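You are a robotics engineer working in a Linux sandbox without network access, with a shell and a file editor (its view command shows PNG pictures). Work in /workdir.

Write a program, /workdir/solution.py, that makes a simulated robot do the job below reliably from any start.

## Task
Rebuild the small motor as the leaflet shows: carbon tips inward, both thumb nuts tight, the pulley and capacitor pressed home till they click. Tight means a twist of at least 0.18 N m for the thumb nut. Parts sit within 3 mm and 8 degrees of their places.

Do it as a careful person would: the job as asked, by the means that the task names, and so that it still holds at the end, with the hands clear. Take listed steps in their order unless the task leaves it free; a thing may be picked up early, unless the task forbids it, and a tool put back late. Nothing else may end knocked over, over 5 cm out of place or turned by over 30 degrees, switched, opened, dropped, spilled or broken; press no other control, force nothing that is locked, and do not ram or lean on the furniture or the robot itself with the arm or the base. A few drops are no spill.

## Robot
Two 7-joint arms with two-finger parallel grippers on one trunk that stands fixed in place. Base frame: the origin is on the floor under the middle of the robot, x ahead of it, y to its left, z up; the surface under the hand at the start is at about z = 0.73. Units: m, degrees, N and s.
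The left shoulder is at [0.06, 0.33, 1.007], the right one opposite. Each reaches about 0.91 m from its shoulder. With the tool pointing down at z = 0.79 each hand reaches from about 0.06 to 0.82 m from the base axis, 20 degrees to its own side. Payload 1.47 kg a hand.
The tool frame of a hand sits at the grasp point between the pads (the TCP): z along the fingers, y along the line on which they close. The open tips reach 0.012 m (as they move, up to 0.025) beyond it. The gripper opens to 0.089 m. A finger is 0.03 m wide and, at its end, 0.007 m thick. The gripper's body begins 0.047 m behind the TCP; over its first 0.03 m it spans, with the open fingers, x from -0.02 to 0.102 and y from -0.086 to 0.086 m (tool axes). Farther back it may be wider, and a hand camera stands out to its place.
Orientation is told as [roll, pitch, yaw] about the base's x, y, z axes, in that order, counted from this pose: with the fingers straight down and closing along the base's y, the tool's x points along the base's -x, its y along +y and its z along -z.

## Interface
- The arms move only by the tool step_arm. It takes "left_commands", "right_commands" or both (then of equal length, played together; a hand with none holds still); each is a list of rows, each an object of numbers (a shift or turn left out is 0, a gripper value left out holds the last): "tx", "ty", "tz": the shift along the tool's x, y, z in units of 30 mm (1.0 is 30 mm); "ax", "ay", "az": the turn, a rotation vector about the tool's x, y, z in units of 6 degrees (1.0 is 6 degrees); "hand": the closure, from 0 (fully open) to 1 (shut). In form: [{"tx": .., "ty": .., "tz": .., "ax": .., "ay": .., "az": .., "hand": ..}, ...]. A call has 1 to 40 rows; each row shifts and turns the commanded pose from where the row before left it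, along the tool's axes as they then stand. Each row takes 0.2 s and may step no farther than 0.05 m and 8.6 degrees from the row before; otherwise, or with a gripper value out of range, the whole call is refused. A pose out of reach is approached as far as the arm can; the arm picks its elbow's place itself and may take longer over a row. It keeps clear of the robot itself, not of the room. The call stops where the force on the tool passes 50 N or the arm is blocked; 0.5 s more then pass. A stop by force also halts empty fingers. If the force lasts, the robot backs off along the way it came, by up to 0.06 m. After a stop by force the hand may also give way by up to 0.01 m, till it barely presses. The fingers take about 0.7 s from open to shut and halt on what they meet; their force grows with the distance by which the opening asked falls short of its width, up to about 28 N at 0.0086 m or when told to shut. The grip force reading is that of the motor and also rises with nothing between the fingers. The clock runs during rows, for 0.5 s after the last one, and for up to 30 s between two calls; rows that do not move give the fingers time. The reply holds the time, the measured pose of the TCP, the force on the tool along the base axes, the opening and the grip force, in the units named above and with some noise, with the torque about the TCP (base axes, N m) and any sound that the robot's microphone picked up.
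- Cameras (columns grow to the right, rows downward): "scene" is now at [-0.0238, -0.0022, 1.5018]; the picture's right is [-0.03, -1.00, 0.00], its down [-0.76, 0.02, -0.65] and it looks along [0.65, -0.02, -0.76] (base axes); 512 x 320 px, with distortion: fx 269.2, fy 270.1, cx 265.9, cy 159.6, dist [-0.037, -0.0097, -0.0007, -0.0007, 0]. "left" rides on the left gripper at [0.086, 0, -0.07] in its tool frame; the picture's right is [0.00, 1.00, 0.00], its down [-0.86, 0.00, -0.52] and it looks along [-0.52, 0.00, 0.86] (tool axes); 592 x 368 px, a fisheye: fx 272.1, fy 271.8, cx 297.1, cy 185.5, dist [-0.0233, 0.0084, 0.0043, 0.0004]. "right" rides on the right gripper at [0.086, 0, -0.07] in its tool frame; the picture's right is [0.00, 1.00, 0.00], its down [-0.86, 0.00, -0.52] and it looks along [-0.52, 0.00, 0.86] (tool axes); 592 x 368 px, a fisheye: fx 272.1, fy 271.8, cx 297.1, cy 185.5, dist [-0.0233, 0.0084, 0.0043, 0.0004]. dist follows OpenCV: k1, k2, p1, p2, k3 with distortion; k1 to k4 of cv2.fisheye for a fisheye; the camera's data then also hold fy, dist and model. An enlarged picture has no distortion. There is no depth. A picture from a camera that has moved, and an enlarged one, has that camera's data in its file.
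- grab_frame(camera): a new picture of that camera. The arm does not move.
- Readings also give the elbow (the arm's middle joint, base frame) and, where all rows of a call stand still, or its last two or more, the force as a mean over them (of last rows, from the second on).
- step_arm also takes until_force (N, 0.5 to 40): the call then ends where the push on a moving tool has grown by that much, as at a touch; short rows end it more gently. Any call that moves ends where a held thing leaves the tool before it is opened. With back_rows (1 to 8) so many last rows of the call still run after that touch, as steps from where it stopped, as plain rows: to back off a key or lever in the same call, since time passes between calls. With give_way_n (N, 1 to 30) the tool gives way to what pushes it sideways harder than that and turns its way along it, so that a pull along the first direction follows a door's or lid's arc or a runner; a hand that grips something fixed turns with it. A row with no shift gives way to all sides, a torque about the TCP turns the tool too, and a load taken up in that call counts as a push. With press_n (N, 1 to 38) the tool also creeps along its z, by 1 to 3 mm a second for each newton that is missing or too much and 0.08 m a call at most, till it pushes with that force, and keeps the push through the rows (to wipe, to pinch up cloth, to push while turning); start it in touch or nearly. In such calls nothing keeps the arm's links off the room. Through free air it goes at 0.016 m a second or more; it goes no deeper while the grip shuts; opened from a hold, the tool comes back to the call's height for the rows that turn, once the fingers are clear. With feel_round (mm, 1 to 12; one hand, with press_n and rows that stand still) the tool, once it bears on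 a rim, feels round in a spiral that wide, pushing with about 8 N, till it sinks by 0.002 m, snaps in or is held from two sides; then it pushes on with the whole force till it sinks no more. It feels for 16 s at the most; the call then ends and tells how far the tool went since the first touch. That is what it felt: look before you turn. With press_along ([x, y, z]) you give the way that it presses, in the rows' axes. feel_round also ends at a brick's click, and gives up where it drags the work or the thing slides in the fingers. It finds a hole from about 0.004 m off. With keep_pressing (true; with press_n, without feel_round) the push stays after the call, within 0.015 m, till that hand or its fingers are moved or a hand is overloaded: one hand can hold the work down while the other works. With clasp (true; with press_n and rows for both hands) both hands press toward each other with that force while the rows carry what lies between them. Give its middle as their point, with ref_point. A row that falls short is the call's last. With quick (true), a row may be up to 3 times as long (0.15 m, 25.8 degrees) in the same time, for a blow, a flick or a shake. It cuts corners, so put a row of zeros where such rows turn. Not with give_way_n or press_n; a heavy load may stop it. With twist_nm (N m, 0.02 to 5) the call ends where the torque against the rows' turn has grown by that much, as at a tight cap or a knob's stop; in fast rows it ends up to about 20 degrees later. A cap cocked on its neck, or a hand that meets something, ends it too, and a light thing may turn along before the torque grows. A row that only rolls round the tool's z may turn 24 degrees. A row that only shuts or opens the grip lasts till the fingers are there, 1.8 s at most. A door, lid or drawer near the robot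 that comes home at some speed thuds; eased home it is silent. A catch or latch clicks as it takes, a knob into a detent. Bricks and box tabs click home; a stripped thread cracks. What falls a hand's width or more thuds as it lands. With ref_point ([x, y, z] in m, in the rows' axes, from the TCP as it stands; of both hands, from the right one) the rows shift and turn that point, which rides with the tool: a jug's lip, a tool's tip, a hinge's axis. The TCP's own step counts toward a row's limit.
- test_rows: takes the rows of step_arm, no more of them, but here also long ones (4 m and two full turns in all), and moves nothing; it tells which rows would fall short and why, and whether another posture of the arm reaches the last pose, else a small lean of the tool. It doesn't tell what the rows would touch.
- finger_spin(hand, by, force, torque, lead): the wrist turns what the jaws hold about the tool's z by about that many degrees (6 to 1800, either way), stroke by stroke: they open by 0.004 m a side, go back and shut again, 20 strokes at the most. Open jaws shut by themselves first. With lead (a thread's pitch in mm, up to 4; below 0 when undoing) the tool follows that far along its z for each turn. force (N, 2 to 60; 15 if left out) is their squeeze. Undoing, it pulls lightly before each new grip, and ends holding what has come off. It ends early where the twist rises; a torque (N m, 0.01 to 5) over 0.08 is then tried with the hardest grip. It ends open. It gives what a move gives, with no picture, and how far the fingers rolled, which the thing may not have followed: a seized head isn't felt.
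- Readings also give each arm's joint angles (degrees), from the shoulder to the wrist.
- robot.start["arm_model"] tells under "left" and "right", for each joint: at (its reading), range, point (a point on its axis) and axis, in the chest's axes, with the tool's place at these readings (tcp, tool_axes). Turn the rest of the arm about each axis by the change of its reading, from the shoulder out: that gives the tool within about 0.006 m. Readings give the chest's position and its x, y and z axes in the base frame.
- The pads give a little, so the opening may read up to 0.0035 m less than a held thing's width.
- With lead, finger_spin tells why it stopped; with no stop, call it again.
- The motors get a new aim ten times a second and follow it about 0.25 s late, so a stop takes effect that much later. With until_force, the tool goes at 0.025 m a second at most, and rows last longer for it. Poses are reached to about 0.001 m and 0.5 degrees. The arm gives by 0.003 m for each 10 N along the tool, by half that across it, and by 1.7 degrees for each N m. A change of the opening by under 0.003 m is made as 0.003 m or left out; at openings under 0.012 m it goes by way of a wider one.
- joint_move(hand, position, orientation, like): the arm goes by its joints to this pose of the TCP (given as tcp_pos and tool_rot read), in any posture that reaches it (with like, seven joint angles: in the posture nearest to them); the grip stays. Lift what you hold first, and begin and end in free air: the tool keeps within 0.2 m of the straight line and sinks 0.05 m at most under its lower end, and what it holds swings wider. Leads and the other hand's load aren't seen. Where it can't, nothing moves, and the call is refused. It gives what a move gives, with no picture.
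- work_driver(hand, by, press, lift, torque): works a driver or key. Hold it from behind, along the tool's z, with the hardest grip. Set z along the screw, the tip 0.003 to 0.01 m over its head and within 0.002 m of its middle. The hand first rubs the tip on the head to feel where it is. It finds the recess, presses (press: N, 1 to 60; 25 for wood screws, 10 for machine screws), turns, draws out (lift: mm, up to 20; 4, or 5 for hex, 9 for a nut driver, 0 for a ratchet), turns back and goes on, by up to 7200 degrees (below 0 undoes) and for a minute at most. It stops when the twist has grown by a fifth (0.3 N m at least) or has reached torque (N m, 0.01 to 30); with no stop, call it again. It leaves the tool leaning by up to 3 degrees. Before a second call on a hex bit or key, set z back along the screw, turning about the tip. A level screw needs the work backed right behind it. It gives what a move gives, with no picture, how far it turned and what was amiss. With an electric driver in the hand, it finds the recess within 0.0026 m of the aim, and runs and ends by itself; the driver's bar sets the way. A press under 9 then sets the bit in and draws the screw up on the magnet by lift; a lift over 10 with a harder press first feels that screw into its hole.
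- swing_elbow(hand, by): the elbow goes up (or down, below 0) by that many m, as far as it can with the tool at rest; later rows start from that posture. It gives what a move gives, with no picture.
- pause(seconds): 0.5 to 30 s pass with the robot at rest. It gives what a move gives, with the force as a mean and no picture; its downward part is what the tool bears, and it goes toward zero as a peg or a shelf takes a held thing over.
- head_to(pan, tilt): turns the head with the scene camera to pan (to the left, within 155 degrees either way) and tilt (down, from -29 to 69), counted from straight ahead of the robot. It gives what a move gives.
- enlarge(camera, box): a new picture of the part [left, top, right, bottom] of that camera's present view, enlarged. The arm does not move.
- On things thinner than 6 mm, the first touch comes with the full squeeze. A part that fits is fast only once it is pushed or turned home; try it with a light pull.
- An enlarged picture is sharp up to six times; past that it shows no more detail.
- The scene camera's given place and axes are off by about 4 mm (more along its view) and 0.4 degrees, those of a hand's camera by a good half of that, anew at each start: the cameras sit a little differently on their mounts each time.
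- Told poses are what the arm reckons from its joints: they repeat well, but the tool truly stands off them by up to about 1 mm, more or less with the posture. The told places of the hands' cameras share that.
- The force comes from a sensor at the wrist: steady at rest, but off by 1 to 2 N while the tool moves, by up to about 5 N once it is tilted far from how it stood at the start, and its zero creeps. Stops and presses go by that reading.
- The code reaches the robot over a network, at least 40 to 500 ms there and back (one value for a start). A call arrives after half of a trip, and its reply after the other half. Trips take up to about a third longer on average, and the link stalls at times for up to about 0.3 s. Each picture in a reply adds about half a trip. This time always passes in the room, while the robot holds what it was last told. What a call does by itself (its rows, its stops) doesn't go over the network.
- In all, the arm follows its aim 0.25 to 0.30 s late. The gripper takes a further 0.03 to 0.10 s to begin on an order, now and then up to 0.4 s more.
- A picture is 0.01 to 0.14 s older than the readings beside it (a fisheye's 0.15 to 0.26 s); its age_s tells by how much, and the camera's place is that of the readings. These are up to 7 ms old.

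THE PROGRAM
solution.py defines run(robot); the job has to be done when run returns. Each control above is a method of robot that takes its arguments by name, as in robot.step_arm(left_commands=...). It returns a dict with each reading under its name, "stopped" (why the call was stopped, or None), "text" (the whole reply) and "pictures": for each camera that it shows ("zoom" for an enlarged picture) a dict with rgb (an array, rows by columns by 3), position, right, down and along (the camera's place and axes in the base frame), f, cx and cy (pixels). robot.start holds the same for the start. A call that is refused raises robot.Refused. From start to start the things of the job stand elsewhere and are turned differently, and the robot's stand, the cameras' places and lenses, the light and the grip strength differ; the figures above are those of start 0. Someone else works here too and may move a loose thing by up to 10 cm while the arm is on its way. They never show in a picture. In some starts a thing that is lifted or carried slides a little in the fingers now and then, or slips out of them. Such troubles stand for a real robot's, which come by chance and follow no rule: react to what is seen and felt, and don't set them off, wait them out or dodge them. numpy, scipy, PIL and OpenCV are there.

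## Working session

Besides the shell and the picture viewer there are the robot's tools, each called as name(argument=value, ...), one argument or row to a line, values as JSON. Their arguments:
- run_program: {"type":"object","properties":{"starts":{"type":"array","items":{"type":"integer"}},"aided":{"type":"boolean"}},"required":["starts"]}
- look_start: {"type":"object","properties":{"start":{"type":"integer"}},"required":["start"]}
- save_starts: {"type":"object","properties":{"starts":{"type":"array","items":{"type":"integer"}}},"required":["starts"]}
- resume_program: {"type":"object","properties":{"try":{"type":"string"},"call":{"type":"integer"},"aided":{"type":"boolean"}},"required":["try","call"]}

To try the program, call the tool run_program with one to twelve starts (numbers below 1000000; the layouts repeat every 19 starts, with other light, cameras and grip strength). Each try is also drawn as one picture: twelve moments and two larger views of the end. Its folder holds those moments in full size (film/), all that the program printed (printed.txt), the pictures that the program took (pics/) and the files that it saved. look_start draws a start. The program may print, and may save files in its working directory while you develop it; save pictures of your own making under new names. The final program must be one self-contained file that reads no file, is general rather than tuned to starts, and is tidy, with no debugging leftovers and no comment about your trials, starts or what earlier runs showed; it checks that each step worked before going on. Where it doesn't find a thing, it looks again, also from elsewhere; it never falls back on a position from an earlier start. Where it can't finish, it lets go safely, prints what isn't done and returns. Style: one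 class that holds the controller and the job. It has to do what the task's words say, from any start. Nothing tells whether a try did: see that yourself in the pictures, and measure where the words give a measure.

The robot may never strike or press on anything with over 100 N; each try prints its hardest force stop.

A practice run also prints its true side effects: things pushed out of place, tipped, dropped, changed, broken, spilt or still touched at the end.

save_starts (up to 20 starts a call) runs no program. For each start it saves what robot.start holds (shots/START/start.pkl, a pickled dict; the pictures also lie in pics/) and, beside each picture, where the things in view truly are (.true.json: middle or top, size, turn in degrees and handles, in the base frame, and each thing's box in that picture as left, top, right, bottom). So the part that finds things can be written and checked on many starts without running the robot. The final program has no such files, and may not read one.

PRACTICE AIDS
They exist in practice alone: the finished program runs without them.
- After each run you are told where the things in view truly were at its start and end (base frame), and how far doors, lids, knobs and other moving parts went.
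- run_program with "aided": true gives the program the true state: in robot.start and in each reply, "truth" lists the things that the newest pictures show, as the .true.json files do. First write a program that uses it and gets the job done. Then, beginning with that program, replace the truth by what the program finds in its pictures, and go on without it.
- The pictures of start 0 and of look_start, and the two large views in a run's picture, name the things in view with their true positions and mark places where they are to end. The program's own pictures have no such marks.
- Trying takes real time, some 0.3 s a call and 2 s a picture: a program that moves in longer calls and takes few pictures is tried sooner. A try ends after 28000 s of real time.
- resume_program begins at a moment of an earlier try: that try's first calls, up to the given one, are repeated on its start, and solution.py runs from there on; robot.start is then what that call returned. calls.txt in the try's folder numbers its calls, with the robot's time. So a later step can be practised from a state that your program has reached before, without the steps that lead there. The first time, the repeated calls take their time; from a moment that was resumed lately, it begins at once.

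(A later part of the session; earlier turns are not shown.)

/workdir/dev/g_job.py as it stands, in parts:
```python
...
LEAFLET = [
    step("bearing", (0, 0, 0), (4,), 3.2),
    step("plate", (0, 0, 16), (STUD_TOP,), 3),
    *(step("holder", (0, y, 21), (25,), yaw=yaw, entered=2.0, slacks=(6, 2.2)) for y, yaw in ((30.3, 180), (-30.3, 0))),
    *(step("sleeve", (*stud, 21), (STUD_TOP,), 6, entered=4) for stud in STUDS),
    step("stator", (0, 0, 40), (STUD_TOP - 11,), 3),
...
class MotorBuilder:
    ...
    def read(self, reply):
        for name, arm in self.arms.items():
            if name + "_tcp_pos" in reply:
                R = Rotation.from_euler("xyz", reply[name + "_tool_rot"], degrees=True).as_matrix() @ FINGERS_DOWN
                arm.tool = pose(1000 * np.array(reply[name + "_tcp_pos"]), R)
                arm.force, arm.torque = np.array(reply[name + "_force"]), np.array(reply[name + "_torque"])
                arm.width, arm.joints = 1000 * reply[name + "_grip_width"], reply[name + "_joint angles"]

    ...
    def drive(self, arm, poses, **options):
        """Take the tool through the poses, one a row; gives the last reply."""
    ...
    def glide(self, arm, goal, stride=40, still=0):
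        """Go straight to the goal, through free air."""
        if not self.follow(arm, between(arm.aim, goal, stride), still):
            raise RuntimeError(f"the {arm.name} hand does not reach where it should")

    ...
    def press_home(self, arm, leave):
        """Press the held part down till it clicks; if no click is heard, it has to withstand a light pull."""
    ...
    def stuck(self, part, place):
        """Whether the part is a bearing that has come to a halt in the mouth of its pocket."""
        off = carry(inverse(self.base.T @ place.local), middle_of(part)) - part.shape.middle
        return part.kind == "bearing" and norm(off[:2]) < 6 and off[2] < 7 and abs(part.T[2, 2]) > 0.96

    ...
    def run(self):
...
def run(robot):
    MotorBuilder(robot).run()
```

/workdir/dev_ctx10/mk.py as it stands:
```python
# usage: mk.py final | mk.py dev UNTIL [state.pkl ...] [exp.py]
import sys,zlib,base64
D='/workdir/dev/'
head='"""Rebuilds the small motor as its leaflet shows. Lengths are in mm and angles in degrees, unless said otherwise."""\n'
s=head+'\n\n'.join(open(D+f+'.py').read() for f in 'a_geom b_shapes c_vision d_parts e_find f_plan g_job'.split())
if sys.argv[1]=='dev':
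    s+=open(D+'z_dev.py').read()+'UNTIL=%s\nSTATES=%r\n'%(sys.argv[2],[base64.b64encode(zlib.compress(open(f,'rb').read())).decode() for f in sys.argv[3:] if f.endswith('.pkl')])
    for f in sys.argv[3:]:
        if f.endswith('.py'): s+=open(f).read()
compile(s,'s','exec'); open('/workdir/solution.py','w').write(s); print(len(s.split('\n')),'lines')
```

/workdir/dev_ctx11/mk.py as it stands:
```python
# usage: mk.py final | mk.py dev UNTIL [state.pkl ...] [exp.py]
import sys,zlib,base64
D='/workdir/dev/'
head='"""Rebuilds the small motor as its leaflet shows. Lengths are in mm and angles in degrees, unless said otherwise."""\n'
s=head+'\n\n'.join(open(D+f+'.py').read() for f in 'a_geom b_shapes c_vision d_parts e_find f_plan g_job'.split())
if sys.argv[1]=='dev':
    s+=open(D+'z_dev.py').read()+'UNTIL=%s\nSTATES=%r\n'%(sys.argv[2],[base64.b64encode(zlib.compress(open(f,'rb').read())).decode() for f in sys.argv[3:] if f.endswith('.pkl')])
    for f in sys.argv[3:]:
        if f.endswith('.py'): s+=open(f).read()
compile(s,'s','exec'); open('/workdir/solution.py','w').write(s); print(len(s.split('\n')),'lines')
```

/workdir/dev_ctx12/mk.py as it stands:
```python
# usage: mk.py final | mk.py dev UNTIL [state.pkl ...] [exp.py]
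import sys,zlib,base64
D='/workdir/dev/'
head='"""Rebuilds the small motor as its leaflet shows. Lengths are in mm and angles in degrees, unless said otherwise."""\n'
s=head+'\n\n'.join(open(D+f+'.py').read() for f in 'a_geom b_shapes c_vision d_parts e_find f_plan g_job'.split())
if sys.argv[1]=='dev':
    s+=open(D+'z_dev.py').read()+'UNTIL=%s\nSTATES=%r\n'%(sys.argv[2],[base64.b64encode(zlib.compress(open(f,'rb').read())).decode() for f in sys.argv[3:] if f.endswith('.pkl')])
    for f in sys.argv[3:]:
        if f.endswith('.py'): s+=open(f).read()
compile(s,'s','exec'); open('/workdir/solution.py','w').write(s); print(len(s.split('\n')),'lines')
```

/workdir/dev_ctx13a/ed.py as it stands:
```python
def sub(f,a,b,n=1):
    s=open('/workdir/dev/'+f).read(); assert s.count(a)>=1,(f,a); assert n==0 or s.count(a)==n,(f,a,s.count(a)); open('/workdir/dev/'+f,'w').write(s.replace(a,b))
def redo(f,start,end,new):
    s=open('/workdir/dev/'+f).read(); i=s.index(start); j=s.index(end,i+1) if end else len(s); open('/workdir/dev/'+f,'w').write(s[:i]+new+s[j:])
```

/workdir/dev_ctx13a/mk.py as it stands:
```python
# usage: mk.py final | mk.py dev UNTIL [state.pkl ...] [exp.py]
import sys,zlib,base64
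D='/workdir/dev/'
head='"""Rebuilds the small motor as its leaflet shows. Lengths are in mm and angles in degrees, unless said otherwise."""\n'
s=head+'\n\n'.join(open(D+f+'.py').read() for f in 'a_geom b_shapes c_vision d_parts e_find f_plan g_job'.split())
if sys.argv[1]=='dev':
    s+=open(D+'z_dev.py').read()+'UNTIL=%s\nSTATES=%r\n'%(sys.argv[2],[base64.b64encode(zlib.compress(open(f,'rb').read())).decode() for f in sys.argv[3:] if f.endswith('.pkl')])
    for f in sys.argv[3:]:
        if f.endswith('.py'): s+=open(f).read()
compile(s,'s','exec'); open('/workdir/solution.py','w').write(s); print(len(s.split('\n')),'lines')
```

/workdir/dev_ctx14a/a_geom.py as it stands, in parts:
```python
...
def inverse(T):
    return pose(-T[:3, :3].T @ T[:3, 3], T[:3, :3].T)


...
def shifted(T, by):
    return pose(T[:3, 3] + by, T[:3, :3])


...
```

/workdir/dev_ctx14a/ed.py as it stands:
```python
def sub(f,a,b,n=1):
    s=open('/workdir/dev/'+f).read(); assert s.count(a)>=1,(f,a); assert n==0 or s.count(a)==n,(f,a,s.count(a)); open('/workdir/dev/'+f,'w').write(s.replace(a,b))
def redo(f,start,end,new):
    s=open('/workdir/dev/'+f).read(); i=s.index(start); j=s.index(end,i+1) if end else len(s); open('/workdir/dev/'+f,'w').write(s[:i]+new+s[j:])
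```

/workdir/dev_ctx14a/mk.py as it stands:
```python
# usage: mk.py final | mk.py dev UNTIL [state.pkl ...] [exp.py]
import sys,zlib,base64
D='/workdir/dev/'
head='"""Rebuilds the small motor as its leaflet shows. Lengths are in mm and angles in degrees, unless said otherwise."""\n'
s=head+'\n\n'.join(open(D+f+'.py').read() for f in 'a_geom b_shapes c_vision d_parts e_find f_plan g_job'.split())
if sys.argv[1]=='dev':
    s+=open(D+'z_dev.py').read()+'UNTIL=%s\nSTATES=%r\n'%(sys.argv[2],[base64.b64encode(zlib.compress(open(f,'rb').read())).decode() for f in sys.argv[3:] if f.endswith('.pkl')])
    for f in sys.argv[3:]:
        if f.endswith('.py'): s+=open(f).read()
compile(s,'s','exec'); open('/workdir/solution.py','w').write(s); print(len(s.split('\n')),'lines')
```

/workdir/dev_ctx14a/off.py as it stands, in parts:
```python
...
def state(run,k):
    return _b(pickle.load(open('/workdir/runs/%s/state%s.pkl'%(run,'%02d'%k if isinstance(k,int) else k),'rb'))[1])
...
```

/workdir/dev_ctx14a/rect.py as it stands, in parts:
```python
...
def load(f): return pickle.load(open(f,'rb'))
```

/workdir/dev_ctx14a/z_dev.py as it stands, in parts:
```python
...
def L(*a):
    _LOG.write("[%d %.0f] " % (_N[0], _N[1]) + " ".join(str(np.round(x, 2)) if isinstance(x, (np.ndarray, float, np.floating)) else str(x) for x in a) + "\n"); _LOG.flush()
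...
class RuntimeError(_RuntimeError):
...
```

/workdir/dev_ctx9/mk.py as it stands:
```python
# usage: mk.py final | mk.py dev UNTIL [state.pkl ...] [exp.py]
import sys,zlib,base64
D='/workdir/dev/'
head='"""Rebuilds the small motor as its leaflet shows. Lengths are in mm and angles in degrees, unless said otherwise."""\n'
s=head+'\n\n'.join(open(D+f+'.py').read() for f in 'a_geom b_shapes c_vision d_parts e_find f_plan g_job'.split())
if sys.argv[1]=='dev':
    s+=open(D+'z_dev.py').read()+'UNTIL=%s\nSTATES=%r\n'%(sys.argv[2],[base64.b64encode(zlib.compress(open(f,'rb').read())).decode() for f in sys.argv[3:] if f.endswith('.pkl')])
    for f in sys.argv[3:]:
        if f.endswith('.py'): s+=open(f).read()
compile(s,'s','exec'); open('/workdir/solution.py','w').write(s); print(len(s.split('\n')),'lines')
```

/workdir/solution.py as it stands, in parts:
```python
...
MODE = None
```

```bash
cd /workdir; cat > /tmp/x_click.py <<'E'
def experiment(b):
    M = MotorBuilder; M.to_do = lambda s: [] if s.built else [LEAFLET[17]]
    modes = ["weak", "offset", "deaf"]; state = {"mode": None}
    _ins, _c = M.insert, M.call
    def insert(s, arm, leave, place):
        state["mode"] = modes.pop(0) if modes else None; L("#### MODE", state["mode"]); part = arm.load; keep = part.local
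        if state["mode"] == "offset": part.local = shifted(part.local, np.array([3.0, -5.0, 0]))
        _ins(s, arm, leave, place); part.local = keep
    def call(s, control, **a):
        if state["mode"] == "weak" and "press_n" in a: a["press_n"] = a["press_n"] / 8
        r = _c(s, control, **a)
        if state["mode"] == "deaf": s.clicked = False
        return r
    M.insert, M.call = insert, call
    b.run()
E
python dev/mk.py dev 19 /tmp/x_click.py
```

```text
2407 lines
```

run_program(
  starts=[0,212],
  aided=true,
)

```text
start 0: the program ran to its end; ended at 477 s after 177 calls; force stops 0; side effects: none; picture: runs/045_start0/film.png
truly, at the start (base frame, m): ball bearing middle [0.518, 0.108, 0.734], turned -177.0 degrees; ball bearing middle [0.519, -0.193, 0.745], turned -19.0 degrees; brush plate middle [0.54, 0.32, 0.751], turned -90.0 degrees; brush holder middle [0.453, 0.243, 0.747], turned -115.0 degrees; brush holder middle [0.617, 0.294, 0.747], turned -164.0 degrees; spacer sleeve middle [0.653, 0.414, 0.736], turned 0.0 degrees; spacer sleeve middle [0.469, 0.279, 0.754], turned 172.0 degrees; spacer sleeve middle [0.475, -0.157, 0.754], turned -131.0 degrees; spacer sleeve middle [0.561, -0.147, 0.754], turned -105.0 degrees; small stator middle [0.721, 0.29, 0.762], turned -169.0 degrees; wound rotor middle [0.739, -0.289, 0.8], turned -25.0 degrees; cooling fan middle [0.664, -0.344, 0.748], turned -91.0 degrees; bearing bracket middle [0.563, -0.304, 0.753], turned 91.0 degrees; washer middle [0.529, -0.241, 0.748], turned -91.0 degrees; washer middle [0.528, -0.291, 0.748], turned -91.0 degrees; thumb nut middle [0.469, -0.231, 0.747], turned 105.0 degrees
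truly, at the end (base frame, m): ball bearing middle [0.518, 0.108, 0.734], turned -177.0 degrees; ball bearing middle [0.519, -0.193, 0.745], turned -19.0 degrees; brush plate middle [0.54, 0.32, 0.751], turned -90.0 degrees; brush holder middle [0.453, 0.243, 0.747], turned -115.0 degrees; brush holder middle [0.617, 0.294, 0.747], turned -164.0 degrees; spacer sleeve middle [0.653, 0.414, 0.736], turned 0.0 degrees; spacer sleeve middle [0.469, 0.279, 0.754], turned 172.0 degrees; spacer sleeve middle [0.475, -0.157, 0.754], turned -131.0 degrees; spacer sleeve middle [0.561, -0.147, 0.754], turned -105.0 degrees; small stator middle [0.721, 0.29, 0.762], turned -169.0 degrees; wound rotor middle [0.739, -0.289, 0.8], turned -25.0 degrees; cooling fan middle [0.664, -0.344, 0.748], turned -91.0 degrees; bearing bracket middle [0.563, -0.304, 0.753], turned 91.0 degrees; washer middle [0.529, -0.241, 0.748], turned -91.0 degrees; washer middle [0.528, -0.291, 0.748], turned -91.0 degrees; thumb nut middle [0.469, -0.231, 0.747], turned 105.0 degrees
[60] the capacitor does not click home
[97] the capacitor does not click home
[132] the capacitor does not click home
[148] the capacitor does not lie as it did
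built 1 t 477.1 calls 177 cpu 129

start 212: the program ran to its end; ended at 494 s after 159 calls; force stops 0; side effects: none; picture: runs/045_start212/film.png
truly, at the start (base frame, m): ball bearing middle [0.515, 0.069, 0.739], turned -121.0 degrees; ball bearing middle [0.676, -0.244, 0.743], turned -153.0 degrees; brush plate middle [0.59, 0.27, 0.751], turned -90.0 degrees; brush holder middle [0.651, 0.185, 0.747], turned -89.0 degrees; brush holder middle [0.487, 0.215, 0.736], turned -25.0 degrees; spacer sleeve middle [0.519, 0.186, 0.754], turned -3.0 degrees; spacer sleeve middle [0.656, 0.066, 0.745], turned -80.0 degrees; spacer sleeve middle [0.637, -0.298, 0.754], turned 88.0 degrees; spacer sleeve middle [0.512, -0.457, 0.736], turned 1.0 degrees; small stator middle [0.786, 0.325, 0.758], turned 120.0 degrees; wound rotor middle [0.781, -0.452, 0.8], turned -53.0 degrees; cooling fan middle [0.73, -0.385, 0.748], turned -90.0 degrees; bearing bracket middle [0.65, -0.397, 0.751], turned 110.0 degrees; washer middle [0.593, -0.285, 0.748], turned -90.0 degrees; washer middle [0.593, -0.335, 0.748], turned -90.0 degrees; thumb nut middle [0.527, -0.295, 0.747], turned -173.0 degrees
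truly, at the end (base frame, m): ball bearing middle [0.515, 0.069, 0.739], turned -121.0 degrees; ball bearing middle [0.676, -0.244, 0.743], turned -153.0 degrees; brush plate middle [0.59, 0.27, 0.751], turned -90.0 degrees; brush holder middle [0.651, 0.185, 0.747], turned -89.0 degrees; brush holder middle [0.487, 0.215, 0.736], turned -25.0 degrees; spacer sleeve middle [0.519, 0.186, 0.754], turned -3.0 degrees; spacer sleeve middle [0.656, 0.066, 0.745], turned -80.0 degrees; spacer sleeve middle [0.637, -0.298, 0.754], turned 88.0 degrees; spacer sleeve middle [0.512, -0.457, 0.736], turned 1.0 degrees; small stator middle [0.786, 0.325, 0.758], turned 120.0 degrees; wound rotor middle [0.781, -0.452, 0.8], turned -53.0 degrees; cooling fan middle [0.73, -0.385, 0.748], turned -90.0 degrees; bearing bracket middle [0.65, -0.397, 0.751], turned 110.0 degrees; washer middle [0.593, -0.285, 0.748], turned -90.0 degrees; washer middle [0.593, -0.335, 0.748], turned -90.0 degrees; thumb nut middle [0.527, -0.295, 0.747], turned -173.0 degrees
[52] the capacitor does not click home
[122] the capacitor does not click home
[144] joint_move was refused: it found no way there; nothing moved
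built 1 t 494.0 calls 159 cpu 108
```

```bash
cd /workdir; for s in 0 212; do echo == $s; grep -A9 -E "####" runs/045_start$s/log.txt | grep -v "view\|  off" | cut -c1-60 | head -0; awk '/####/{p=1} p' runs/045_start$s/log.txt | grep -E "####|until_force|press_n|SETBACK|SITS|SHORT|STEP|sight|note" | sed "s/'press_along': \[[^]]*\]//" | cut -c1-190; done
```

```text
== 0
[50 167] #### MODE weak
[52 176]   step_a l 24 {'until_force': 8} [547.1 -60.  792.3] F [-1.1 -0.5 -1.6] M [ 0.08 -0.21  0.02] w24.8 
[56 182]   step_a l 12 {'until_force': 6} [546.2 -60.9 785.4] F [-1.6 -0.1 -0.4] M [ 0.07 -0.22 -0.03] w24.8  stopped in row 8 (left hand): FORCE
[56 182]     SHORT 6.9 gate 9.0 end -2.0 dF [-0.1  0.1  1.2]
[57 184]   step_a l 10 {'press_n': 3.75, } [546.4 -61.  785. ] F [-2.9  0.7  2.7] M [ 0.13 -0.3   0.03] w24.8 
[58 187]   step_a l 10 {'press_n': 4.75, } [546.3 -61.  785. ] F [-3.9  1.3  4.5] M [ 0.14 -0.29  0.01] w24.8 
[59 190]   step_a l 10 {'until_force': 6} [546.2 -60.6 791.6] F [-0.9 -0.4 -1.5] M [ 0.08 -0.19  0.01] w24.8 
[60 193]   step_a l 10 {'until_force': 6} [546.9 -60.6 801.9] F [-1.5 -0.1 -1.5] M [ 0.06 -0.21 -0.06] w24.8 
[60 193] !!!! SETBACK the capacitor does not click home
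[60 193] ==== STEP 0 bearing call 60 recover
[62 205]   step_a l 16 {'until_force': 4} [581.  492.3 759. ] F [-0.8 -0.3  3.3] M [ 0.   -0.02  0.  ] w24.8 
[73 214] ==== STEP 0 bearing call 73 
[75 222]     note capacitor sc1.19 [565.  494.  742.2] z[ 1.   -0.01  0.  ] 
[77 230]     note capacitor sc1.12 [565.5 494.1 742.2] z[ 1.   -0.01  0.  ] 
[79 235]   step_a l 9 {'until_force': 6} [582.  494.6 760.8] F [0.1 0.  0. ] M [0.   0.02 0.01] w33.6 
[87 253]     sight capacitor [ 0.1 -0.7  0.3] [-0.1 -0.1 -0.1] 
[87 253] #### MODE offset
[89 261]   step_a l 24 {'until_force': 8} [545.5 -45.6 795.4] F [-0.1 -0.4 -0.1] M [0.06 0.03 0.04] w24.4 
[93 266]   step_a l 12 {'until_force': 6} [544.8 -45.5 789.4] F [ 0.1 -0.1  0.4] M [0.   0.   0.01] w24.4  stopped in row 9 (left hand): FORCE
[93 266]     SHORT 8.1 gate 9.0 end -2.0 dF [0.2 0.2 0.8]
[94 269]   step_a l 10 {'press_n': 30, } [546.3 -46.8 787.7] F [-9.4  7.7 30.7] M [-0.31 -0.2   0.03] w24.4 
[95 272]   step_a l 10 {'press_n': 38, } [547.8 -49.  774.2] F [-5.8  4.4 34.1] M [-0.45 -0.26  0.01] w24.4 
[96 275]   step_a l 10 {'until_force': 6} [548.  -49.4 774.5] F [-0.1 -0.1 19.3] M [-0.4  -0.36  0.  ] w24.4 
[97 278]   step_a l 10 {'until_force': 6} [548.3 -49.6 775.1] F [ 2.2 -2.6  6.8] M [-0.23 -0.28  0.08] w24.4 
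[97 278] !!!! SETBACK the capacitor does not click home
[97 278] ==== STEP 0 bearing call 97 recover
[99 288]   step_a l 15 {'until_force': 4} [484.7   3.  760.1] F [0.1 0.  0.9] M [ 0.03 -0.02  0.  ] w24.4  stopped in row 15 (left hand): FORCE
[109 300] ==== STEP 0 bearing call 109 
[111 313]     note capacitor sc1.21 [480.2   2.6 742.5] z[ 1. -0.  0.] 
[117 334]     note capacitor sc1.18 [480.4   3.6 742.5] z[ 1. -0.  0.] 
[119 339]   step_a r 9 {'until_force': 6} [490.5   3.1 760.6] F [-0.2 -0.4  0.8] M [ 0.05 -0.06 -0.01] w32.8 
[123 347]     sight capacitor [ 0.1  0.2 -0.2] [-0.  -0.1 -0.1] 
[123 347] #### MODE deaf
[125 355]   step_a r 24 {'until_force': 8} [548.  -47.1 789.6] F [-0.3 -0.7 -0.4] M [ 0.02 -0.05  0.1 ] w24.4 
[128 360]   step_a r 12 {'until_force': 6} [547.3 -47.4 780.5] F [ 0.2 -0.5  0.5] M [ 0.01 -0.08  0.1 ] w24.4  stopped in row 9 (right hand): FORCE
[128 360]     SHORT 5.9 gate 9.0 end -2.0 dF [0.3 0.3 0.9]
[129 363]   step_a r 10 {'press_n': 30, } [547.1 -46.8 773.5] F [-12.4  -6.   28.8] M [-0.39 -0.19 -0.09] w24.4  heard: snap
[130 365]   step_a r 10 {'press_n': 38, } [548.  -47.1 771.1] F [-15.2  -8.1  38.1] M [-0.71 -0.33 -0.17] w24.4 
[131 368]   step_a r 10 {'until_force': 6} [548.2 -47.5 771.5] F [-5.8 -3.4 17.6] M [-0.37 -0.29 -0.05] w24.4 
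[132 371]   step_a r 10 {'until_force': 6} [548.8 -48.1 772.3] F [ 2.2 -0.3 -0.1] M [-0.01 -0.22  0.16] w24.4 
[132 371] !!!! SETBACK the capacitor does not click home
[132 371] ==== STEP 0 bearing call 132 recover
[134 384]   step_a r 16 {'until_force': 4} [ 582.5 -497.5  760.4] F [-0.1 -0.4  0.9] M [ 0.06 -0.03 -0.01] w24.4  stopped in row 16 (right hand): FORCE
[144 392] ==== STEP 0 bearing call 144 
[146 400]     note capacitor sc1.22 [ 574.8 -494.9  745.9] z[1.   0.01 0.  ] 
[148 408] !!!! SETBACK the capacitor does not lie as it did
[148 408] ==== STEP 0 bearing call 148 recover
[155 413] ==== STEP 0 bearing call 155 
[157 421]     note capacitor sc1.23 [ 660.4 -489.5  742.3] z[0.97 0.23 0.  ] 
[159 430]     note capacitor sc1.19 [ 659.9 -489.3  742.3] z[0.97 0.23 0.  ] 
[161 435]   step_a r 9 {'until_force': 6} [ 669.9 -480.8  764.5] F [ 0.1 -0.6  0.5] M [ 0.11  0.   -0.01] w33.6 
[166 446]     sight capacitor [ 0.5  0.8 -0.3] [-0.1  0.  -0.5] 
[166 446] #### MODE None
[168 454]   step_a r 24 {'until_force': 8} [549.7 -34.6 790.1] F [-0.3 -0.7 -0.4] M [ 0.02 -0.05  0.1 ] w24.8 
[172 460]   step_a r 12 {'until_force': 6} [548.9 -34.6 781.4] F [-0.1 -1.3  0.9] M [-0.02 -0.03  0.06] w24.8  stopped in row 11 (right hand): FORCE
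[172 460]     SHORT 5.5 gate 9.0 end -2.0 dF [ 0.2 -0.5  1.5]
[173 463]   step_a r 10 {'press_n': 30, } [549.4 -34.8 773.5] F [-10.   -6.3  28.7] M [-0.65 -0.21 -0.04] w24.8  heard: snap
== 212
[42 160] #### MODE weak
[44 168]   step_a l 24 {'until_force': 8} [ 599.2 -110.   795. ] F [ 0.  -0.1  0.9] M [-0.01  0.09  0.  ] w24.4 
[48 174]   step_a l 12 {'until_force': 6} [ 597.2 -110.   786.8] F [-1.9 -0.5  1.5] M [0.06 0.11 0.04] w24.4  stopped in row 7 (left hand): FORCE
[48 174]     SHORT 8.4 gate 9.0 end -2.0 dF [-1.9  0.   0.7]
[49 177]   step_a l 10 {'press_n': 3.75, } [ 597.2 -109.9  786.8] F [-3.3 -0.7  3.4] M [0.07 0.12 0.05] w24.4 
[50 180]   step_a l 10 {'press_n': 4.75, } [ 597.3 -109.9  786.6] F [-4.  -0.1  4.8] M [0.08 0.1  0.06] w24.4 
[51 183]   step_a l 10 {'until_force': 6} [ 598.3 -109.3  794.2] F [ 0.1 -0.3  0.5] M [0.03 0.06 0.02] w24.4 
[52 186]   step_a l 10 {'until_force': 6} [ 597.9 -108.8  804.7] F [0. 0. 1.] M [-0.02  0.09 -0.01] w24.4 
[52 186] !!!! SETBACK the capacitor does not click home
[52 186] ==== STEP 0 bearing call 52 recover
[54 197]   step_a l 16 {'until_force': 4} [666.6 429.  764.4] F [ 0.4 -0.6  3.8] M [0.09 0.23 0.08] w24.4 
[62 210] ==== STEP 0 bearing call 62 
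[64 218]     note capacitor sc1.20 [659.2 444.8 750.3] z[0. 0. 1.] 
[66 226]     note capacitor sc1.13 [658.6 444.2 750.3] z[-0.  0.  1.] 
[68 232]   step_a l 10 {'until_force': 6} [655.1 445.6 764.3] F [-0.1 -0.2  0.2] M [ 0.02 -0.02  0.  ] w33.6 
[72 238]     sight capacitor [ 0.  -0.9 -0.2] [0.4 0.  0.1] 
[72 238] #### MODE offset
[74 247]   step_a l 24 {'until_force': 8} [ 603.9 -108.6  793.6] F [-0.1 -0.6 -0.2] M [ 0.08 -0.01  0.02] w24.4 
[78 254]   step_a l 12 {'until_force': 6} [ 604.9 -108.7  785.2] F [-0.2 -0.1  1.4] M [ 0.04 -0.02  0.01] w24.4  stopped in row 9 (left hand): FORCE
[78 254]     SHORT 6.9 gate 9.0 end -2.0 dF [-0.2  0.4  1.6]
[79 257]   step_a l 10 {'press_n': 30, } [ 608.9 -112.1  784.7] F [-6.2  5.8 30. ] M [0.2  0.14 0.02] w24.4 
[80 260]   step_a l 10 {'press_n': 38, } [ 610.  -112.8  781. ] F [-8.8  7.7 36.4] M [0.26 0.02 0.07] w24.4 
[81 263]   step_a l 10 {'until_force': 6} [ 610.1 -112.9  780.9] F [-0.7  0.5 21.5] M [ 0.08 -0.2   0.04] w24.4 
[82 266]   step_a l 10 {'until_force': 6} [ 608.7 -111.9  781. ] F [-0.1 -0.1  1.1] M [0.07 0.02 0.01] w24.4  stopped in row 10 (left hand): FORCE
[85 269]     SITS False 1 
[87 274]     SITS False 1 
[90 284]     note capacitor sc1.21 [619.  -82.3 763.7] z[ 0.27  0.93 -0.23] 
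[92 300]     note capacitor sc1.17 [618.7 -79.7 761. ] z[ 0.27  0.93 -0.24] 
[94 305]   step_a r 9 {'until_force': 6} [614.8 -93.1 782.2] F [0.5 0.5 0.4] M [-0.1   0.07  0.03] w32.8 
[101 329]   step_a r 16 {'until_force': 4} [ 605.  -529.   759.8] F [ 0.1  0.7 -0.8] M [-0.17 -0.08 -0.05] w24.4 [   6   35  -26  114 -124   10  155] stopped in row 16 (right hand): FORCE
[105 337]     note capacitor sc1.22 [ 616.8 -543.1  742.4] z[ 0.7  -0.72  0.  ] 
[107 345]     note capacitor sc1.17 [ 617.4 -543.1  742.4] z[ 0.7  -0.71  0.  ] 
[109 351]   step_a r 9 {'until_force': 6} [ 624.1 -550.3  760. ] F [0.9 0.1 0.5] M [-0.02  0.09  0.03] w33.6 
[113 358]     sight capacitor [ 0.3  0.7 -0.3] [-0.  -0.3 -0.1] 
[113 358] #### MODE deaf
[115 368]   step_a r 24 {'until_force': 8} [597.7 -97.7 788.8] F [ 1.1  1.  -1.2] M [-0.12 -0.09 -0.19] w24.4 
[118 373]   step_a r 12 {'until_force': 6} [596.8 -97.2 779.5] F [1.1 1.1 0. ] M [-0.14 -0.1  -0.2 ] w24.4  stopped in row 10 (right hand): FORCE
[118 373]     SHORT 5.5 gate 9.0 end -2.0 dF [0.1 0.1 1.1]
[119 376]   step_a r 10 {'press_n': 30, } [597.2 -97.2 772.6] F [-13.4  -3.8  29.2] M [-0.53 -0.23 -0.43] w24.4  heard: snap
[120 379]   step_a r 10 {'press_n': 38, } [598.1 -97.4 770.8] F [-15.6  -4.4  38.4] M [-0.84 -0.38 -0.55] w24.4 
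[121 382]   step_a r 10 {'until_force': 6} [598.3 -97.7 771.2] F [-6.8 -1.7 19.2] M [-0.57 -0.32 -0.45] w24.4 
[122 385]   step_a r 10 {'until_force': 6} [598.5 -98.1 771.9] F [3.3 1.5 1. ] M [-0.19 -0.28 -0.21] w24.4 
[122 385] !!!! SETBACK the capacitor does not click home
[122 385] ==== STEP 0 bearing call 122 recover
[124 397]   step_a r 16 {'until_force': 4} [525.8 -47.6 760.3] F [ 0.8 -0.8  0.5] M [ 0.05  0.07 -0.02] w24.4  stopped in row 16 (right hand): FORCE
[131 407] ==== STEP 0 bearing call 131 
[137 429]     note capacitor sc1.21 [516.9 -47.  742.3] z[ 1. -0.  0.] 
[139 438]     note capacitor sc1.15 [516.3 -46.3 742.3] z[ 1. -0.  0.] 
[141 444]   step_a r 9 {'until_force': 6} [532.5 -46.6 760.3] F [ 1.8 -0.3  0.7] M [ 0.02  0.16 -0.02] w33.6 
[144 456] !!!! SETBACK joint_move was refused: it found no way there; nothing moved
[148 461]     sight capacitor [ 0.8 -0.3 -0.9] [-0.  -0.5 -0. ] 
[148 461] #### MODE None
[150 470]   step_a r 25 {'until_force': 8} [ 591.3 -109.2  793.9] F [ 0.1  1.  -0.4] M [-0.08 -0.01 -0.12] w24.9 [  -3   28   27  129 -159   38  157]
[154 477]   step_a r 12 {'until_force': 6} [ 590.7 -109.4  784.4] F [0.5 1.  1.3] M [-0.07 -0.03 -0.1 ] w24.9 [  -3   30   27  129 -160   40  157] stopped in row 11 (right hand): FORCE
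[154 477]     SHORT 4.6 gate 9.0 end -2.0 dF [0.1 0.1 1.4]
[155 480]   step_a r 10 {'press_n': 30, } [ 590.6 -108.9  777.4] F [-10.4  -3.8  29.3] M [-0.04 -0.23 -0.15] w24.4 [  -3   31   27  129 -161   43  157] heard: snap
```

```bash
cd /workdir; python - <<'E'
exec(open('dev/ed.py').read())
redo('g_job.py','    def press_home(self, arm, leave):','    def stuck(self','''    def press_home(self, arm, leave):
        """Press the held part down till it clicks; if no click is heard, ease off, and try it with a light pull."""
        part, touched = arm.load, arm.tool @ arm.load.grip
        for force in (30, 38, 1):
            if not self.clicked:
                self.drive(arm, [arm.aim] * 10, press_n=force, press_along=(-arm.aim[2, :3]).tolist())
                arm.aim = arm.tool
        if self.clicked:
            return
        part.grip, eased = inverse(arm.tool) @ touched, arm.force[2]      # the pads may have slid along the part
        self.glide(arm, shifted(arm.aim, 6 * Z), 2)
        if arm.force[2] > eased - 6:
            self.misses.append(leave)
            raise RuntimeError(f"the {part.kind} does not click home")

''')
E
sed -i 's/modes = \["weak", "offset", "deaf"\]/modes = ["offset", "deaf"]/' /tmp/x_click.py; python dev/mk.py dev 19 /tmp/x_click.py
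```

```text
2406 lines
```

run_program(
  starts=[0,213],
  aided=true,
)

```text
start 0: the program ran to its end; ended at 368 s after 131 calls; force stops 0; side effects: none; picture: runs/046_start0/film.png
truly, at the start (base frame, m): ball bearing middle [0.518, 0.108, 0.734], turned -177.0 degrees; ball bearing middle [0.519, -0.193, 0.745], turned -19.0 degrees; brush plate middle [0.54, 0.32, 0.751], turned -90.0 degrees; brush holder middle [0.453, 0.243, 0.747], turned -115.0 degrees; brush holder middle [0.617, 0.294, 0.747], turned -164.0 degrees; spacer sleeve middle [0.653, 0.414, 0.736], turned 0.0 degrees; spacer sleeve middle [0.469, 0.279, 0.754], turned 172.0 degrees; spacer sleeve middle [0.475, -0.157, 0.754], turned -131.0 degrees; spacer sleeve middle [0.561, -0.147, 0.754], turned -105.0 degrees; small stator middle [0.721, 0.29, 0.762], turned -169.0 degrees; wound rotor middle [0.739, -0.289, 0.8], turned -25.0 degrees; cooling fan middle [0.664, -0.344, 0.748], turned -91.0 degrees; bearing bracket middle [0.563, -0.304, 0.753], turned 91.0 degrees; washer middle [0.529, -0.241, 0.748], turned -91.0 degrees; washer middle [0.528, -0.291, 0.748], turned -91.0 degrees; thumb nut middle [0.469, -0.231, 0.747], turned 105.0 degrees
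truly, at the end (base frame, m): ball bearing middle [0.518, 0.108, 0.734], turned -177.0 degrees; ball bearing middle [0.519, -0.193, 0.745], turned -19.0 degrees; brush plate middle [0.54, 0.32, 0.751], turned -90.0 degrees; brush holder middle [0.453, 0.243, 0.747], turned -115.0 degrees; brush holder middle [0.617, 0.294, 0.747], turned -164.0 degrees; spacer sleeve middle [0.653, 0.414, 0.736], turned 0.0 degrees; spacer sleeve middle [0.469, 0.279, 0.754], turned 172.0 degrees; spacer sleeve middle [0.475, -0.157, 0.754], turned -131.0 degrees; spacer sleeve middle [0.561, -0.147, 0.754], turned -105.0 degrees; small stator middle [0.721, 0.29, 0.762], turned -169.0 degrees; wound rotor middle [0.739, -0.289, 0.8], turned -25.0 degrees; cooling fan middle [0.664, -0.344, 0.748], turned -91.0 degrees; bearing bracket middle [0.563, -0.304, 0.753], turned 91.0 degrees; washer middle [0.529, -0.241, 0.748], turned -91.0 degrees; washer middle [0.528, -0.291, 0.748], turned -91.0 degrees; thumb nut middle [0.469, -0.231, 0.747], turned 105.0 degrees
[60] the capacitor does not click home
[95] the capacitor does not click home
built 1 t 368.0 calls 131 cpu 99

start 213: the program ran to its end; ended at 293 s after 109 calls; force stops 0; side effects: none; picture: runs/046_start213/film.png
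truly, at the start (base frame, m): ball bearing middle [0.42, 0.143, 0.743], turned -95.0 degrees; ball bearing middle [0.518, -0.209, 0.743], turned 121.0 degrees; brush plate middle [0.49, 0.27, 0.751], turned -90.0 degrees; brush holder middle [0.55, 0.127, 0.747], turned 32.0 degrees; brush holder middle [0.379, 0.062, 0.738], turned -175.0 degrees; spacer sleeve middle [0.476, 0.082, 0.754], turned -17.0 degrees; spacer sleeve middle [0.568, 0.315, 0.754], turned -32.0 degrees; spacer sleeve middle [0.554, -0.256, 0.754], turned 69.0 degrees; spacer sleeve middle [0.386, -0.186, 0.745], turned -161.0 degrees; small stator middle [0.655, 0.322, 0.762], turned -137.0 degrees; wound rotor middle [0.684, -0.284, 0.809], turned -30.0 degrees; cooling fan middle [0.639, -0.382, 0.748], turned -91.0 degrees; bearing bracket middle [0.56, -0.345, 0.753], turned -91.0 degrees; washer middle [0.504, -0.279, 0.748], turned -91.0 degrees; washer middle [0.503, -0.329, 0.748], turned -91.0 degrees; thumb nut middle [0.436, -0.243, 0.747], turned -142.0 degrees
truly, at the end (base frame, m): ball bearing middle [0.42, 0.143, 0.743], turned -95.0 degrees; ball bearing middle [0.518, -0.209, 0.743], turned 121.0 degrees; brush plate middle [0.49, 0.27, 0.751], turned -90.0 degrees; brush holder middle [0.55, 0.127, 0.747], turned 32.0 degrees; brush holder middle [0.379, 0.062, 0.738], turned -175.0 degrees; spacer sleeve middle [0.476, 0.082, 0.754], turned -17.0 degrees; spacer sleeve middle [0.568, 0.315, 0.754], turned -32.0 degrees; spacer sleeve middle [0.554, -0.256, 0.754], turned 69.0 degrees; spacer sleeve middle [0.386, -0.186, 0.745], turned -161.0 degrees; small stator middle [0.655, 0.322, 0.762], turned -137.0 degrees; wound rotor middle [0.684, -0.284, 0.809],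 turned -30.0 degrees; cooling fan middle [0.639, -0.382, 0.748], turned -91.0 degrees; bearing bracket middle [0.56, -0.345, 0.753], turned -91.0 degrees; washer middle [0.504, -0.279, 0.748], turned -91.0 degrees; washer middle [0.503, -0.329, 0.748], turned -91.0 degrees; thumb nut middle [0.436, -0.243, 0.747], turned -142.0 degrees
[67] the capacitor does not click home
[90] joint_move was refused: it found no way there; nothing moved
built 1 t 292.8 calls 109 cpu 104
```

```bash
cd /workdir; for s in 0 213; do echo == $s; awk '/####/{p=1} p' runs/046_start$s/log.txt | grep -A3 -E "'press_n': 1,|####|press_n|SETBACK|SITS" | grep -v "view\|^--\|fit \|plan" | sed "s/'press_along': \[[^]]*\]//" | cut -c1-150; done
```

```text
== 0
[50 166] #### MODE offset
[51 170]   step_a l 5  [541.  -63.1 911.9] F [-1.5 -0.5 -1.4] M [ 0.07 -0.21  0.  ] w24.8 
[52 175]   step_a l 24 {'until_force': 8} [541.4 -63.3 792.3] F [-1.5 -0.8 -1.3] M [ 0.07 -0.19  0.04] w24.8 
[52 175]      off [ 0.8 -0.  -1. ] [-0.   0.3  0. ]
[57 184]   step_a l 10 {'press_n': 30, } [544.3 -63.8 783.5] F [-9.   5.9 29.9] M [ 0.12 -0.71  0.11] w24.8 
[57 184]      off [ 2.8 -0.1 -2.3] [-0.5 -2.   0.6]
[58 186]   step_a l 10 {'press_n': 38, } [547.5 -63.1 770.8] F [-7.5  7.2 35.8] M [ 0.21 -0.75  0.15] w24.8 
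[58 186]      off [  3.2   0.7 -12.7] [ 0.1 -0.5  0.3]
[59 189]   step_a l 10 {'press_n': 1, } [541.2 -62.5 771.8] F [-0.5 -0.1  0.2] M [ 0.06 -0.2   0.02] w24.8 
[59 189]      off [-6.3  0.6  1. ] [ 0.6  2.8 -1. ]
[60 191]   step_a l 3  [540.6 -63.  777.2] F [-1.5 -0.4 -1.3] M [ 0.07 -0.18 -0.01] w24.8 
[60 191]      off [-0.6 -0.5 -0.6] [ 0.   0.1 -0. ]
[60 191] !!!! SETBACK the capacitor does not click home
[60 191] ==== STEP 0 bearing call 60 recover
[60 191]     spots [ 592. -498.  730.] [467.   2. 730.] [562. 492. 730.]
[61 199]   step_a l 31  [574.5 492.4 794.8] F [ 0.   0.  -0.2] M [0. 0. 0.] w24.4 
[85 249] #### MODE deaf
[86 251]   step_a l 3  [550.8 -42.4 915. ] F [ 0.2 -0.4 -0.5] M [ 0.01 -0.01  0.02] w24.4 
[86 251]      off [0.7 0.6 0.1] [ 0.1  0.  -0.1]
[87 256]   step_a l 24 {'until_force': 8} [550.3 -43.5 795.8] F [ 0.  -0.4 -0.4] M [0.04 0.   0.03] w24.4 
[92 265]   step_a l 10 {'press_n': 30, } [550.9 -43.7 779. ] F [-10.3   9.9  29. ] M [-0.22 -0.24  0.06] w24.4  heard: snap
[92 265]      off [  0.8  -1.1 -10. ] [-1.7 -2.  -0.2]
[93 267]   step_a l 10 {'press_n': 38, } [551.9 -44.4 775.7] F [-12.1  10.7  39.2] M [-0.28 -0.19  0.04] w24.4 
[93 267]      off [ 1.  -0.7 -3.3] [-0.5 -0.4 -0.1]
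[94 270]   step_a l 10 {'press_n': 1, } [552.4 -45.3 776.8] F [ 3.1 -1.3  0.4] M [-0.08 -0.2   0.05] w24.4 
[94 270]      off [ 0.5 -0.9  1.1] [1.6 1.8 0.1]
[95 272]   step_a l 3  [551.2 -44.5 777.5] F [ 2.8 -1.7 -5.4] M [-0.01 -0.1   0.01] w24.4 
[95 272]      off [-1.2  0.8 -5.3] [0.7 0.6 0.1]
[95 272] !!!! SETBACK the capacitor does not click home
[95 272] ==== STEP 0 bearing call 95 recover
[95 272]     spots [468.   2. 730.] [ 588. -498.  730.] [563. 492. 730.]
[96 279]   step_a l 25  [484.2   3.  799.8] F [-0.1 -0.2  0.3] M [ 0.02 -0.05 -0.01] w24.4  heard: pop
[122 341] #### MODE None
[123 344]   step_a r 4  [543.6 -43.3 908. ] F [-0.4 -0.8 -0.4] M [ 0.01 -0.06  0.13] w24.4 
[124 349]   step_a r 24 {'until_force': 8} [543.8 -43.2 789. ] F [-0.3 -0.8 -0.5] M [ 0.01 -0.07  0.13] w24.4 
[125 350]   step_a r 2  [543.7 -43.3 789.3] F [-0.3 -0.8 -0.6] M [ 0.01 -0.07  0.12] w24.4 
[127 355]   step_a r 10 {'press_n': 30, } [543.4 -42.9 772.8] F [-14.3  -5.5  30.2] M [-0.39 -0.14 -0.14] w24.4  heard: snap
[127 355]      off [ 0.1  0.3 -8.6] [-0.7 -1.2 -0.7]
[128 357]   step_a r 1  [543.3 -43.  773. ] F [-0.3 -0.6  0. ] M [ 0.01 -0.04  0.08] w36.4 
[129 360]   step_a r 9  [547.  -44.  924.8] F [-0.3 -0.9 -0.1] M [ 0.03 -0.04  0.13] w36.4 
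== 213
[57 181] #### MODE offset
[58 183]   step_a l 3  [496.  -96.2 915.6] F [ 0.9 -0.7 -1.7] M [-0.04 -0.05  0.02] w24.8 
[58 183]      off [1.1 0.2 0.1] [0.1 0.2 0.2]
[59 188]   step_a l 24 {'until_force': 8} [496.6 -97.2 795.9] F [ 0.9 -0.9 -1.8] M [-0.04 -0.04  0.05] w24.8 
[64 196]   step_a l 10 {'press_n': 30, } [496.8 -98.8 785.2] F [-2.8  5.  26.7] M [-0.34 -0.31  0.2 ] w24.8 
[64 196]      off [ 1.4 -1.9 -3.3] [-1.7 -1.9  0.3]
[65 199]   step_a l 10 {'press_n': 38, } [ 498.2 -100.4  773.2] F [-3.1  3.8 37.5] M [-0.38 -0.23  0.02] w24.8 
[65 199]      off [  1.4  -1.6 -12. ] [-0.6 -0.6 -0.1]
[66 202]   step_a l 10 {'press_n': 1, } [495.4 -99.1 774.1] F [ 1.6 -3.7  0.5] M [-0.06 -0.06 -0.02] w24.8 
[66 202]      off [-2.8  1.3  0.9] [ 2.1  2.3 -0.4]
[67 203]   step_a l 3  [495.3 -96.2 778.6] F [ 0.8 -0.8 -1.3] M [ 0.01 -0.01  0.05] w24.8 
[67 203]      off [-0.1  2.9 -1.5] [0.3 0.1 0.2]
[67 203] !!!! SETBACK the capacitor does not click home
[67 203] ==== STEP 0 bearing call 67 recover
[67 203]     spots [557. 442. 730.] [417. -48. 730.] [ 587. -538.  730.]
[68 211]   step_a l 27  [572.9 441.1 796.8] F [0.4 0.2 0.5] M [ 0.02 -0.02  0.01] w24.8 
[90 254] !!!! SETBACK joint_move was refused: it found no way there; nothing moved
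[92 258]   step_a l 16  [486.2 -37.6 914.9] F [ 1.1 -1.2 -1.7] M [ 0.06 -0.06  0.18] w24.8 [  13    8   34  132 -117   34  134]
[94 258] #### MODE deaf
[95 260]   step_a l 3  [ 495.  -101.1  914.1] F [ 1.1 -0.9 -1.6] M [ 0.04 -0.06  0.14] w24.8 [  18   19   36  122 -111   40  127]
[96 266]   step_a l 24 {'until_force': 8} [ 495.  -100.9  794.9] F [ 1.1 -1.1 -1.9] M [ 0.05 -0.08  0.17] w24.8 [  22   36   32  120 -127   51  140]
[97 267]   step_a l 2  [ 495.  -100.9  795.2] F [ 1.  -1.1 -1.8] M [ 0.05 -0.08  0.16] w24.8 [  22   36   32  120 -127   51  140]
[101 274]   step_a l 10 {'press_n': 30, } [ 496.1 -102.   777.3] F [-6.   8.2 27.4] M [ 0.12 -0.53  0.43] w24.8 [  24   40   32  119 -130   56  144] h
[101 274]      off [ 1.5 -0.9 -9.6] [-0.3 -1.6  0.7]
[102 277]   step_a l 10 {'press_n': 38, } [ 496.3 -102.1  775.5] F [-9.4 12.4 38.4] M [ 0.26 -0.57  0.44] w24.8 [  24   40   31  119 -131   57  144]
[102 277]      off [ 0.2 -0.1 -1.8] [ 0.1 -0.5  0.1]
[103 279]   step_a l 10 {'press_n': 1, } [ 496.6 -101.9  776.2] F [ 3.7 -3.   0.4] M [-0.02 -0.19  0.19] w24.8 [  23   39   32  119 -130   54  142]
[103 279]      off [0.3 0.2 0.7] [ 0.3  2.1 -0.5]
[104 280]   step_a l 3  [ 495.  -100.2  776.6] F [ 3.  -2.6 -7.5] M [ 0.04 -0.08  0.13] w24.8 [  23   39   32  119 -129   53  142]
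[104 280]      off [-1.6  1.7 -5.6] [ 0.1  0.7 -0.2]
[107 284]     SITS True 1 
[108 291]   step_a l 25  [ 330.6  580.4 1010.8] F [ 0.8 -0.2  0.1] M [0.03 0.12 0.  ] w36.0 
[108 291]      off [0.6 0.4 0.8] [ 0.2 -0.1  0.1]
[109 293]   joint_ l 0 {'position': [0.33, 0.58, 1.01], 'orientation': [0.0, 0.0, -137.19117496792157], 'like': [-42.808825032078445, -20.903329344154
```

```bash
cd /workdir; python - <<'E'
exec(open('dev/ed.py').read())
sub('g_job.py','''        self.glide(arm, shifted(arm.aim, 6 * Z), 2)
        if arm.force[2] > eased - 6:''','''        self.glide(arm, shifted(arm.aim, 7 * Z), 2)
        if arm.force[2] > eased - 5:''')
E
python dev/mk.py final; cp solution.py /tmp/final2.py; cp -r dev dev_ctx14b; diff /tmp/final1.py solution.py; python -m pyflakes solution.py 2>&1 | head; md5sum solution.py
```

```text
2247 lines
514c514
<     rails = [(-89, -55), (-41, -55)]
---
>     rails = [(-85, -55, 15), (-35, -55, 15)]
516,518c516,518
<         pegs += [(-20, 87, 23, 38), (80, 87, 7, 4), (80, 87, 4.5, 11)]
<         pegs += [(x, -50, r, h) for x in (-20, 30) for r, h in ((5.5, 8), (2.5, 16))]
<         rails = [(16, 7), (68, 7)]
---
>         pegs += [(-20, 85, 23.5, 39), (75, 85, 7, 4), (75, 85, 4.5, 13)]
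>         pegs += [(x, -52, r, h) for x in (-25, 25) for r, h in ((5.5, 8), (2.5, 17))]
>         rails = [(15, 5, 20), (65, 5, 20)]
521,522c521,522
<     for x, y in rails:
<         f += solid(rectangle(x - 3, x + 3, y - 20, y + 20), 0, 8)
---
>     for x, y, half in rails:
>         f += solid(rectangle(x - 3, x + 3, y - half, y + half), 0, 8)
1658,1659c1658,1661
<     def headroom(self, shape, T):
<         """By how much the shape is clear of what it may lie on: the table, a board, its rails, a peg's shoulder or the motor."""
---
>     def headroom(self, shape, T, way=Z):
>         """By how much the shape is clear of what it may lie on: the table, a board, its rails, a peg's shoulder or the motor.
> 
>         A small part lies only on what its middle is over, once it is slid along the way to that height."""
1661c1663
<         ground = self.level_at(points)
---
>         ground, low = self.level_at(points), points[:, 2].min()
1665,1667c1667,1671
<                 if top < points[:, 2].min() + 9.5 and np.ptp(corners[:, :2], axis=0).max() > 9:
<                     under = (sides[:, 3] - at_height(points[:, :2], top) @ sides[:, :3].T).min(1) > 1.8
<                     ground = np.where(under, np.maximum(ground, top), ground)
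---
>                 if top < low + 9.5 and np.ptp(corners[:, :2], axis=0).max() > 9:
>                     probes = np.vstack([carry(T, shape.middle) + (top - low) * way, points])
>                     depths = (sides[:, 3] - at_height(probes[:, :2], top) @ sides[:, :3].T).min(1)
>                     if shape.radius > 20 or depths[0] > -2:
>                         ground = np.where(depths[1:] > 1.8, np.maximum(ground, top), ground)
1672,1673c1676,1678
<         gap = self.headroom(shape, T)
<         return shifted(T, -gap * np.clip(way / way[2], -1.5, 1.5)) if gap < snap else T
---
>         way = np.clip(way / way[2], -1.5, 1.5)
>         gap = self.headroom(shape, T, way)
>         return shifted(T, -gap * way) if gap < snap else T
2059c2064
<             if entered and (place.fastening != "click" or self.press_home(arm, free)):
---
>             if entered:
2065,2067c2070,2073
<     def press_home(self, arm, free):
<         """Press the held part down; whether it has clicked, or else withstands a light pull."""
<         for force in (30, 38):
---
>     def press_home(self, arm, leave):
>         """Press the held part down till it clicks; if no click is heard, ease off, and try it with a light pull."""
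>         part, touched = arm.load, arm.tool @ arm.load.grip
>         for force in (30, 38, 1):
2071,2075c2077,2083
<         for _ in range(9):
<             if self.clicked or arm.force[2] < free[2] - 6:
<                 return True
<             self.glide(arm, shifted(arm.aim, 2 * Z))
<         return False
---
>         if self.clicked:
>             return
>         part.grip, eased = inverse(arm.tool) @ touched, arm.force[2]      # the pads may have slid along the part
>         self.glide(arm, shifted(arm.aim, 7 * Z), 2)
>         if arm.force[2] > eased - 5:
>             self.misses.append(leave)
>             raise RuntimeError(f"the {part.kind} does not click home")
2135a2144,2145
>         if place.fastening == "click":
>             self.press_home(arm, leave)
python3.13: No module named pyflakes
6ec4e27433b171479a8de5487a4980d2  solution.py
```

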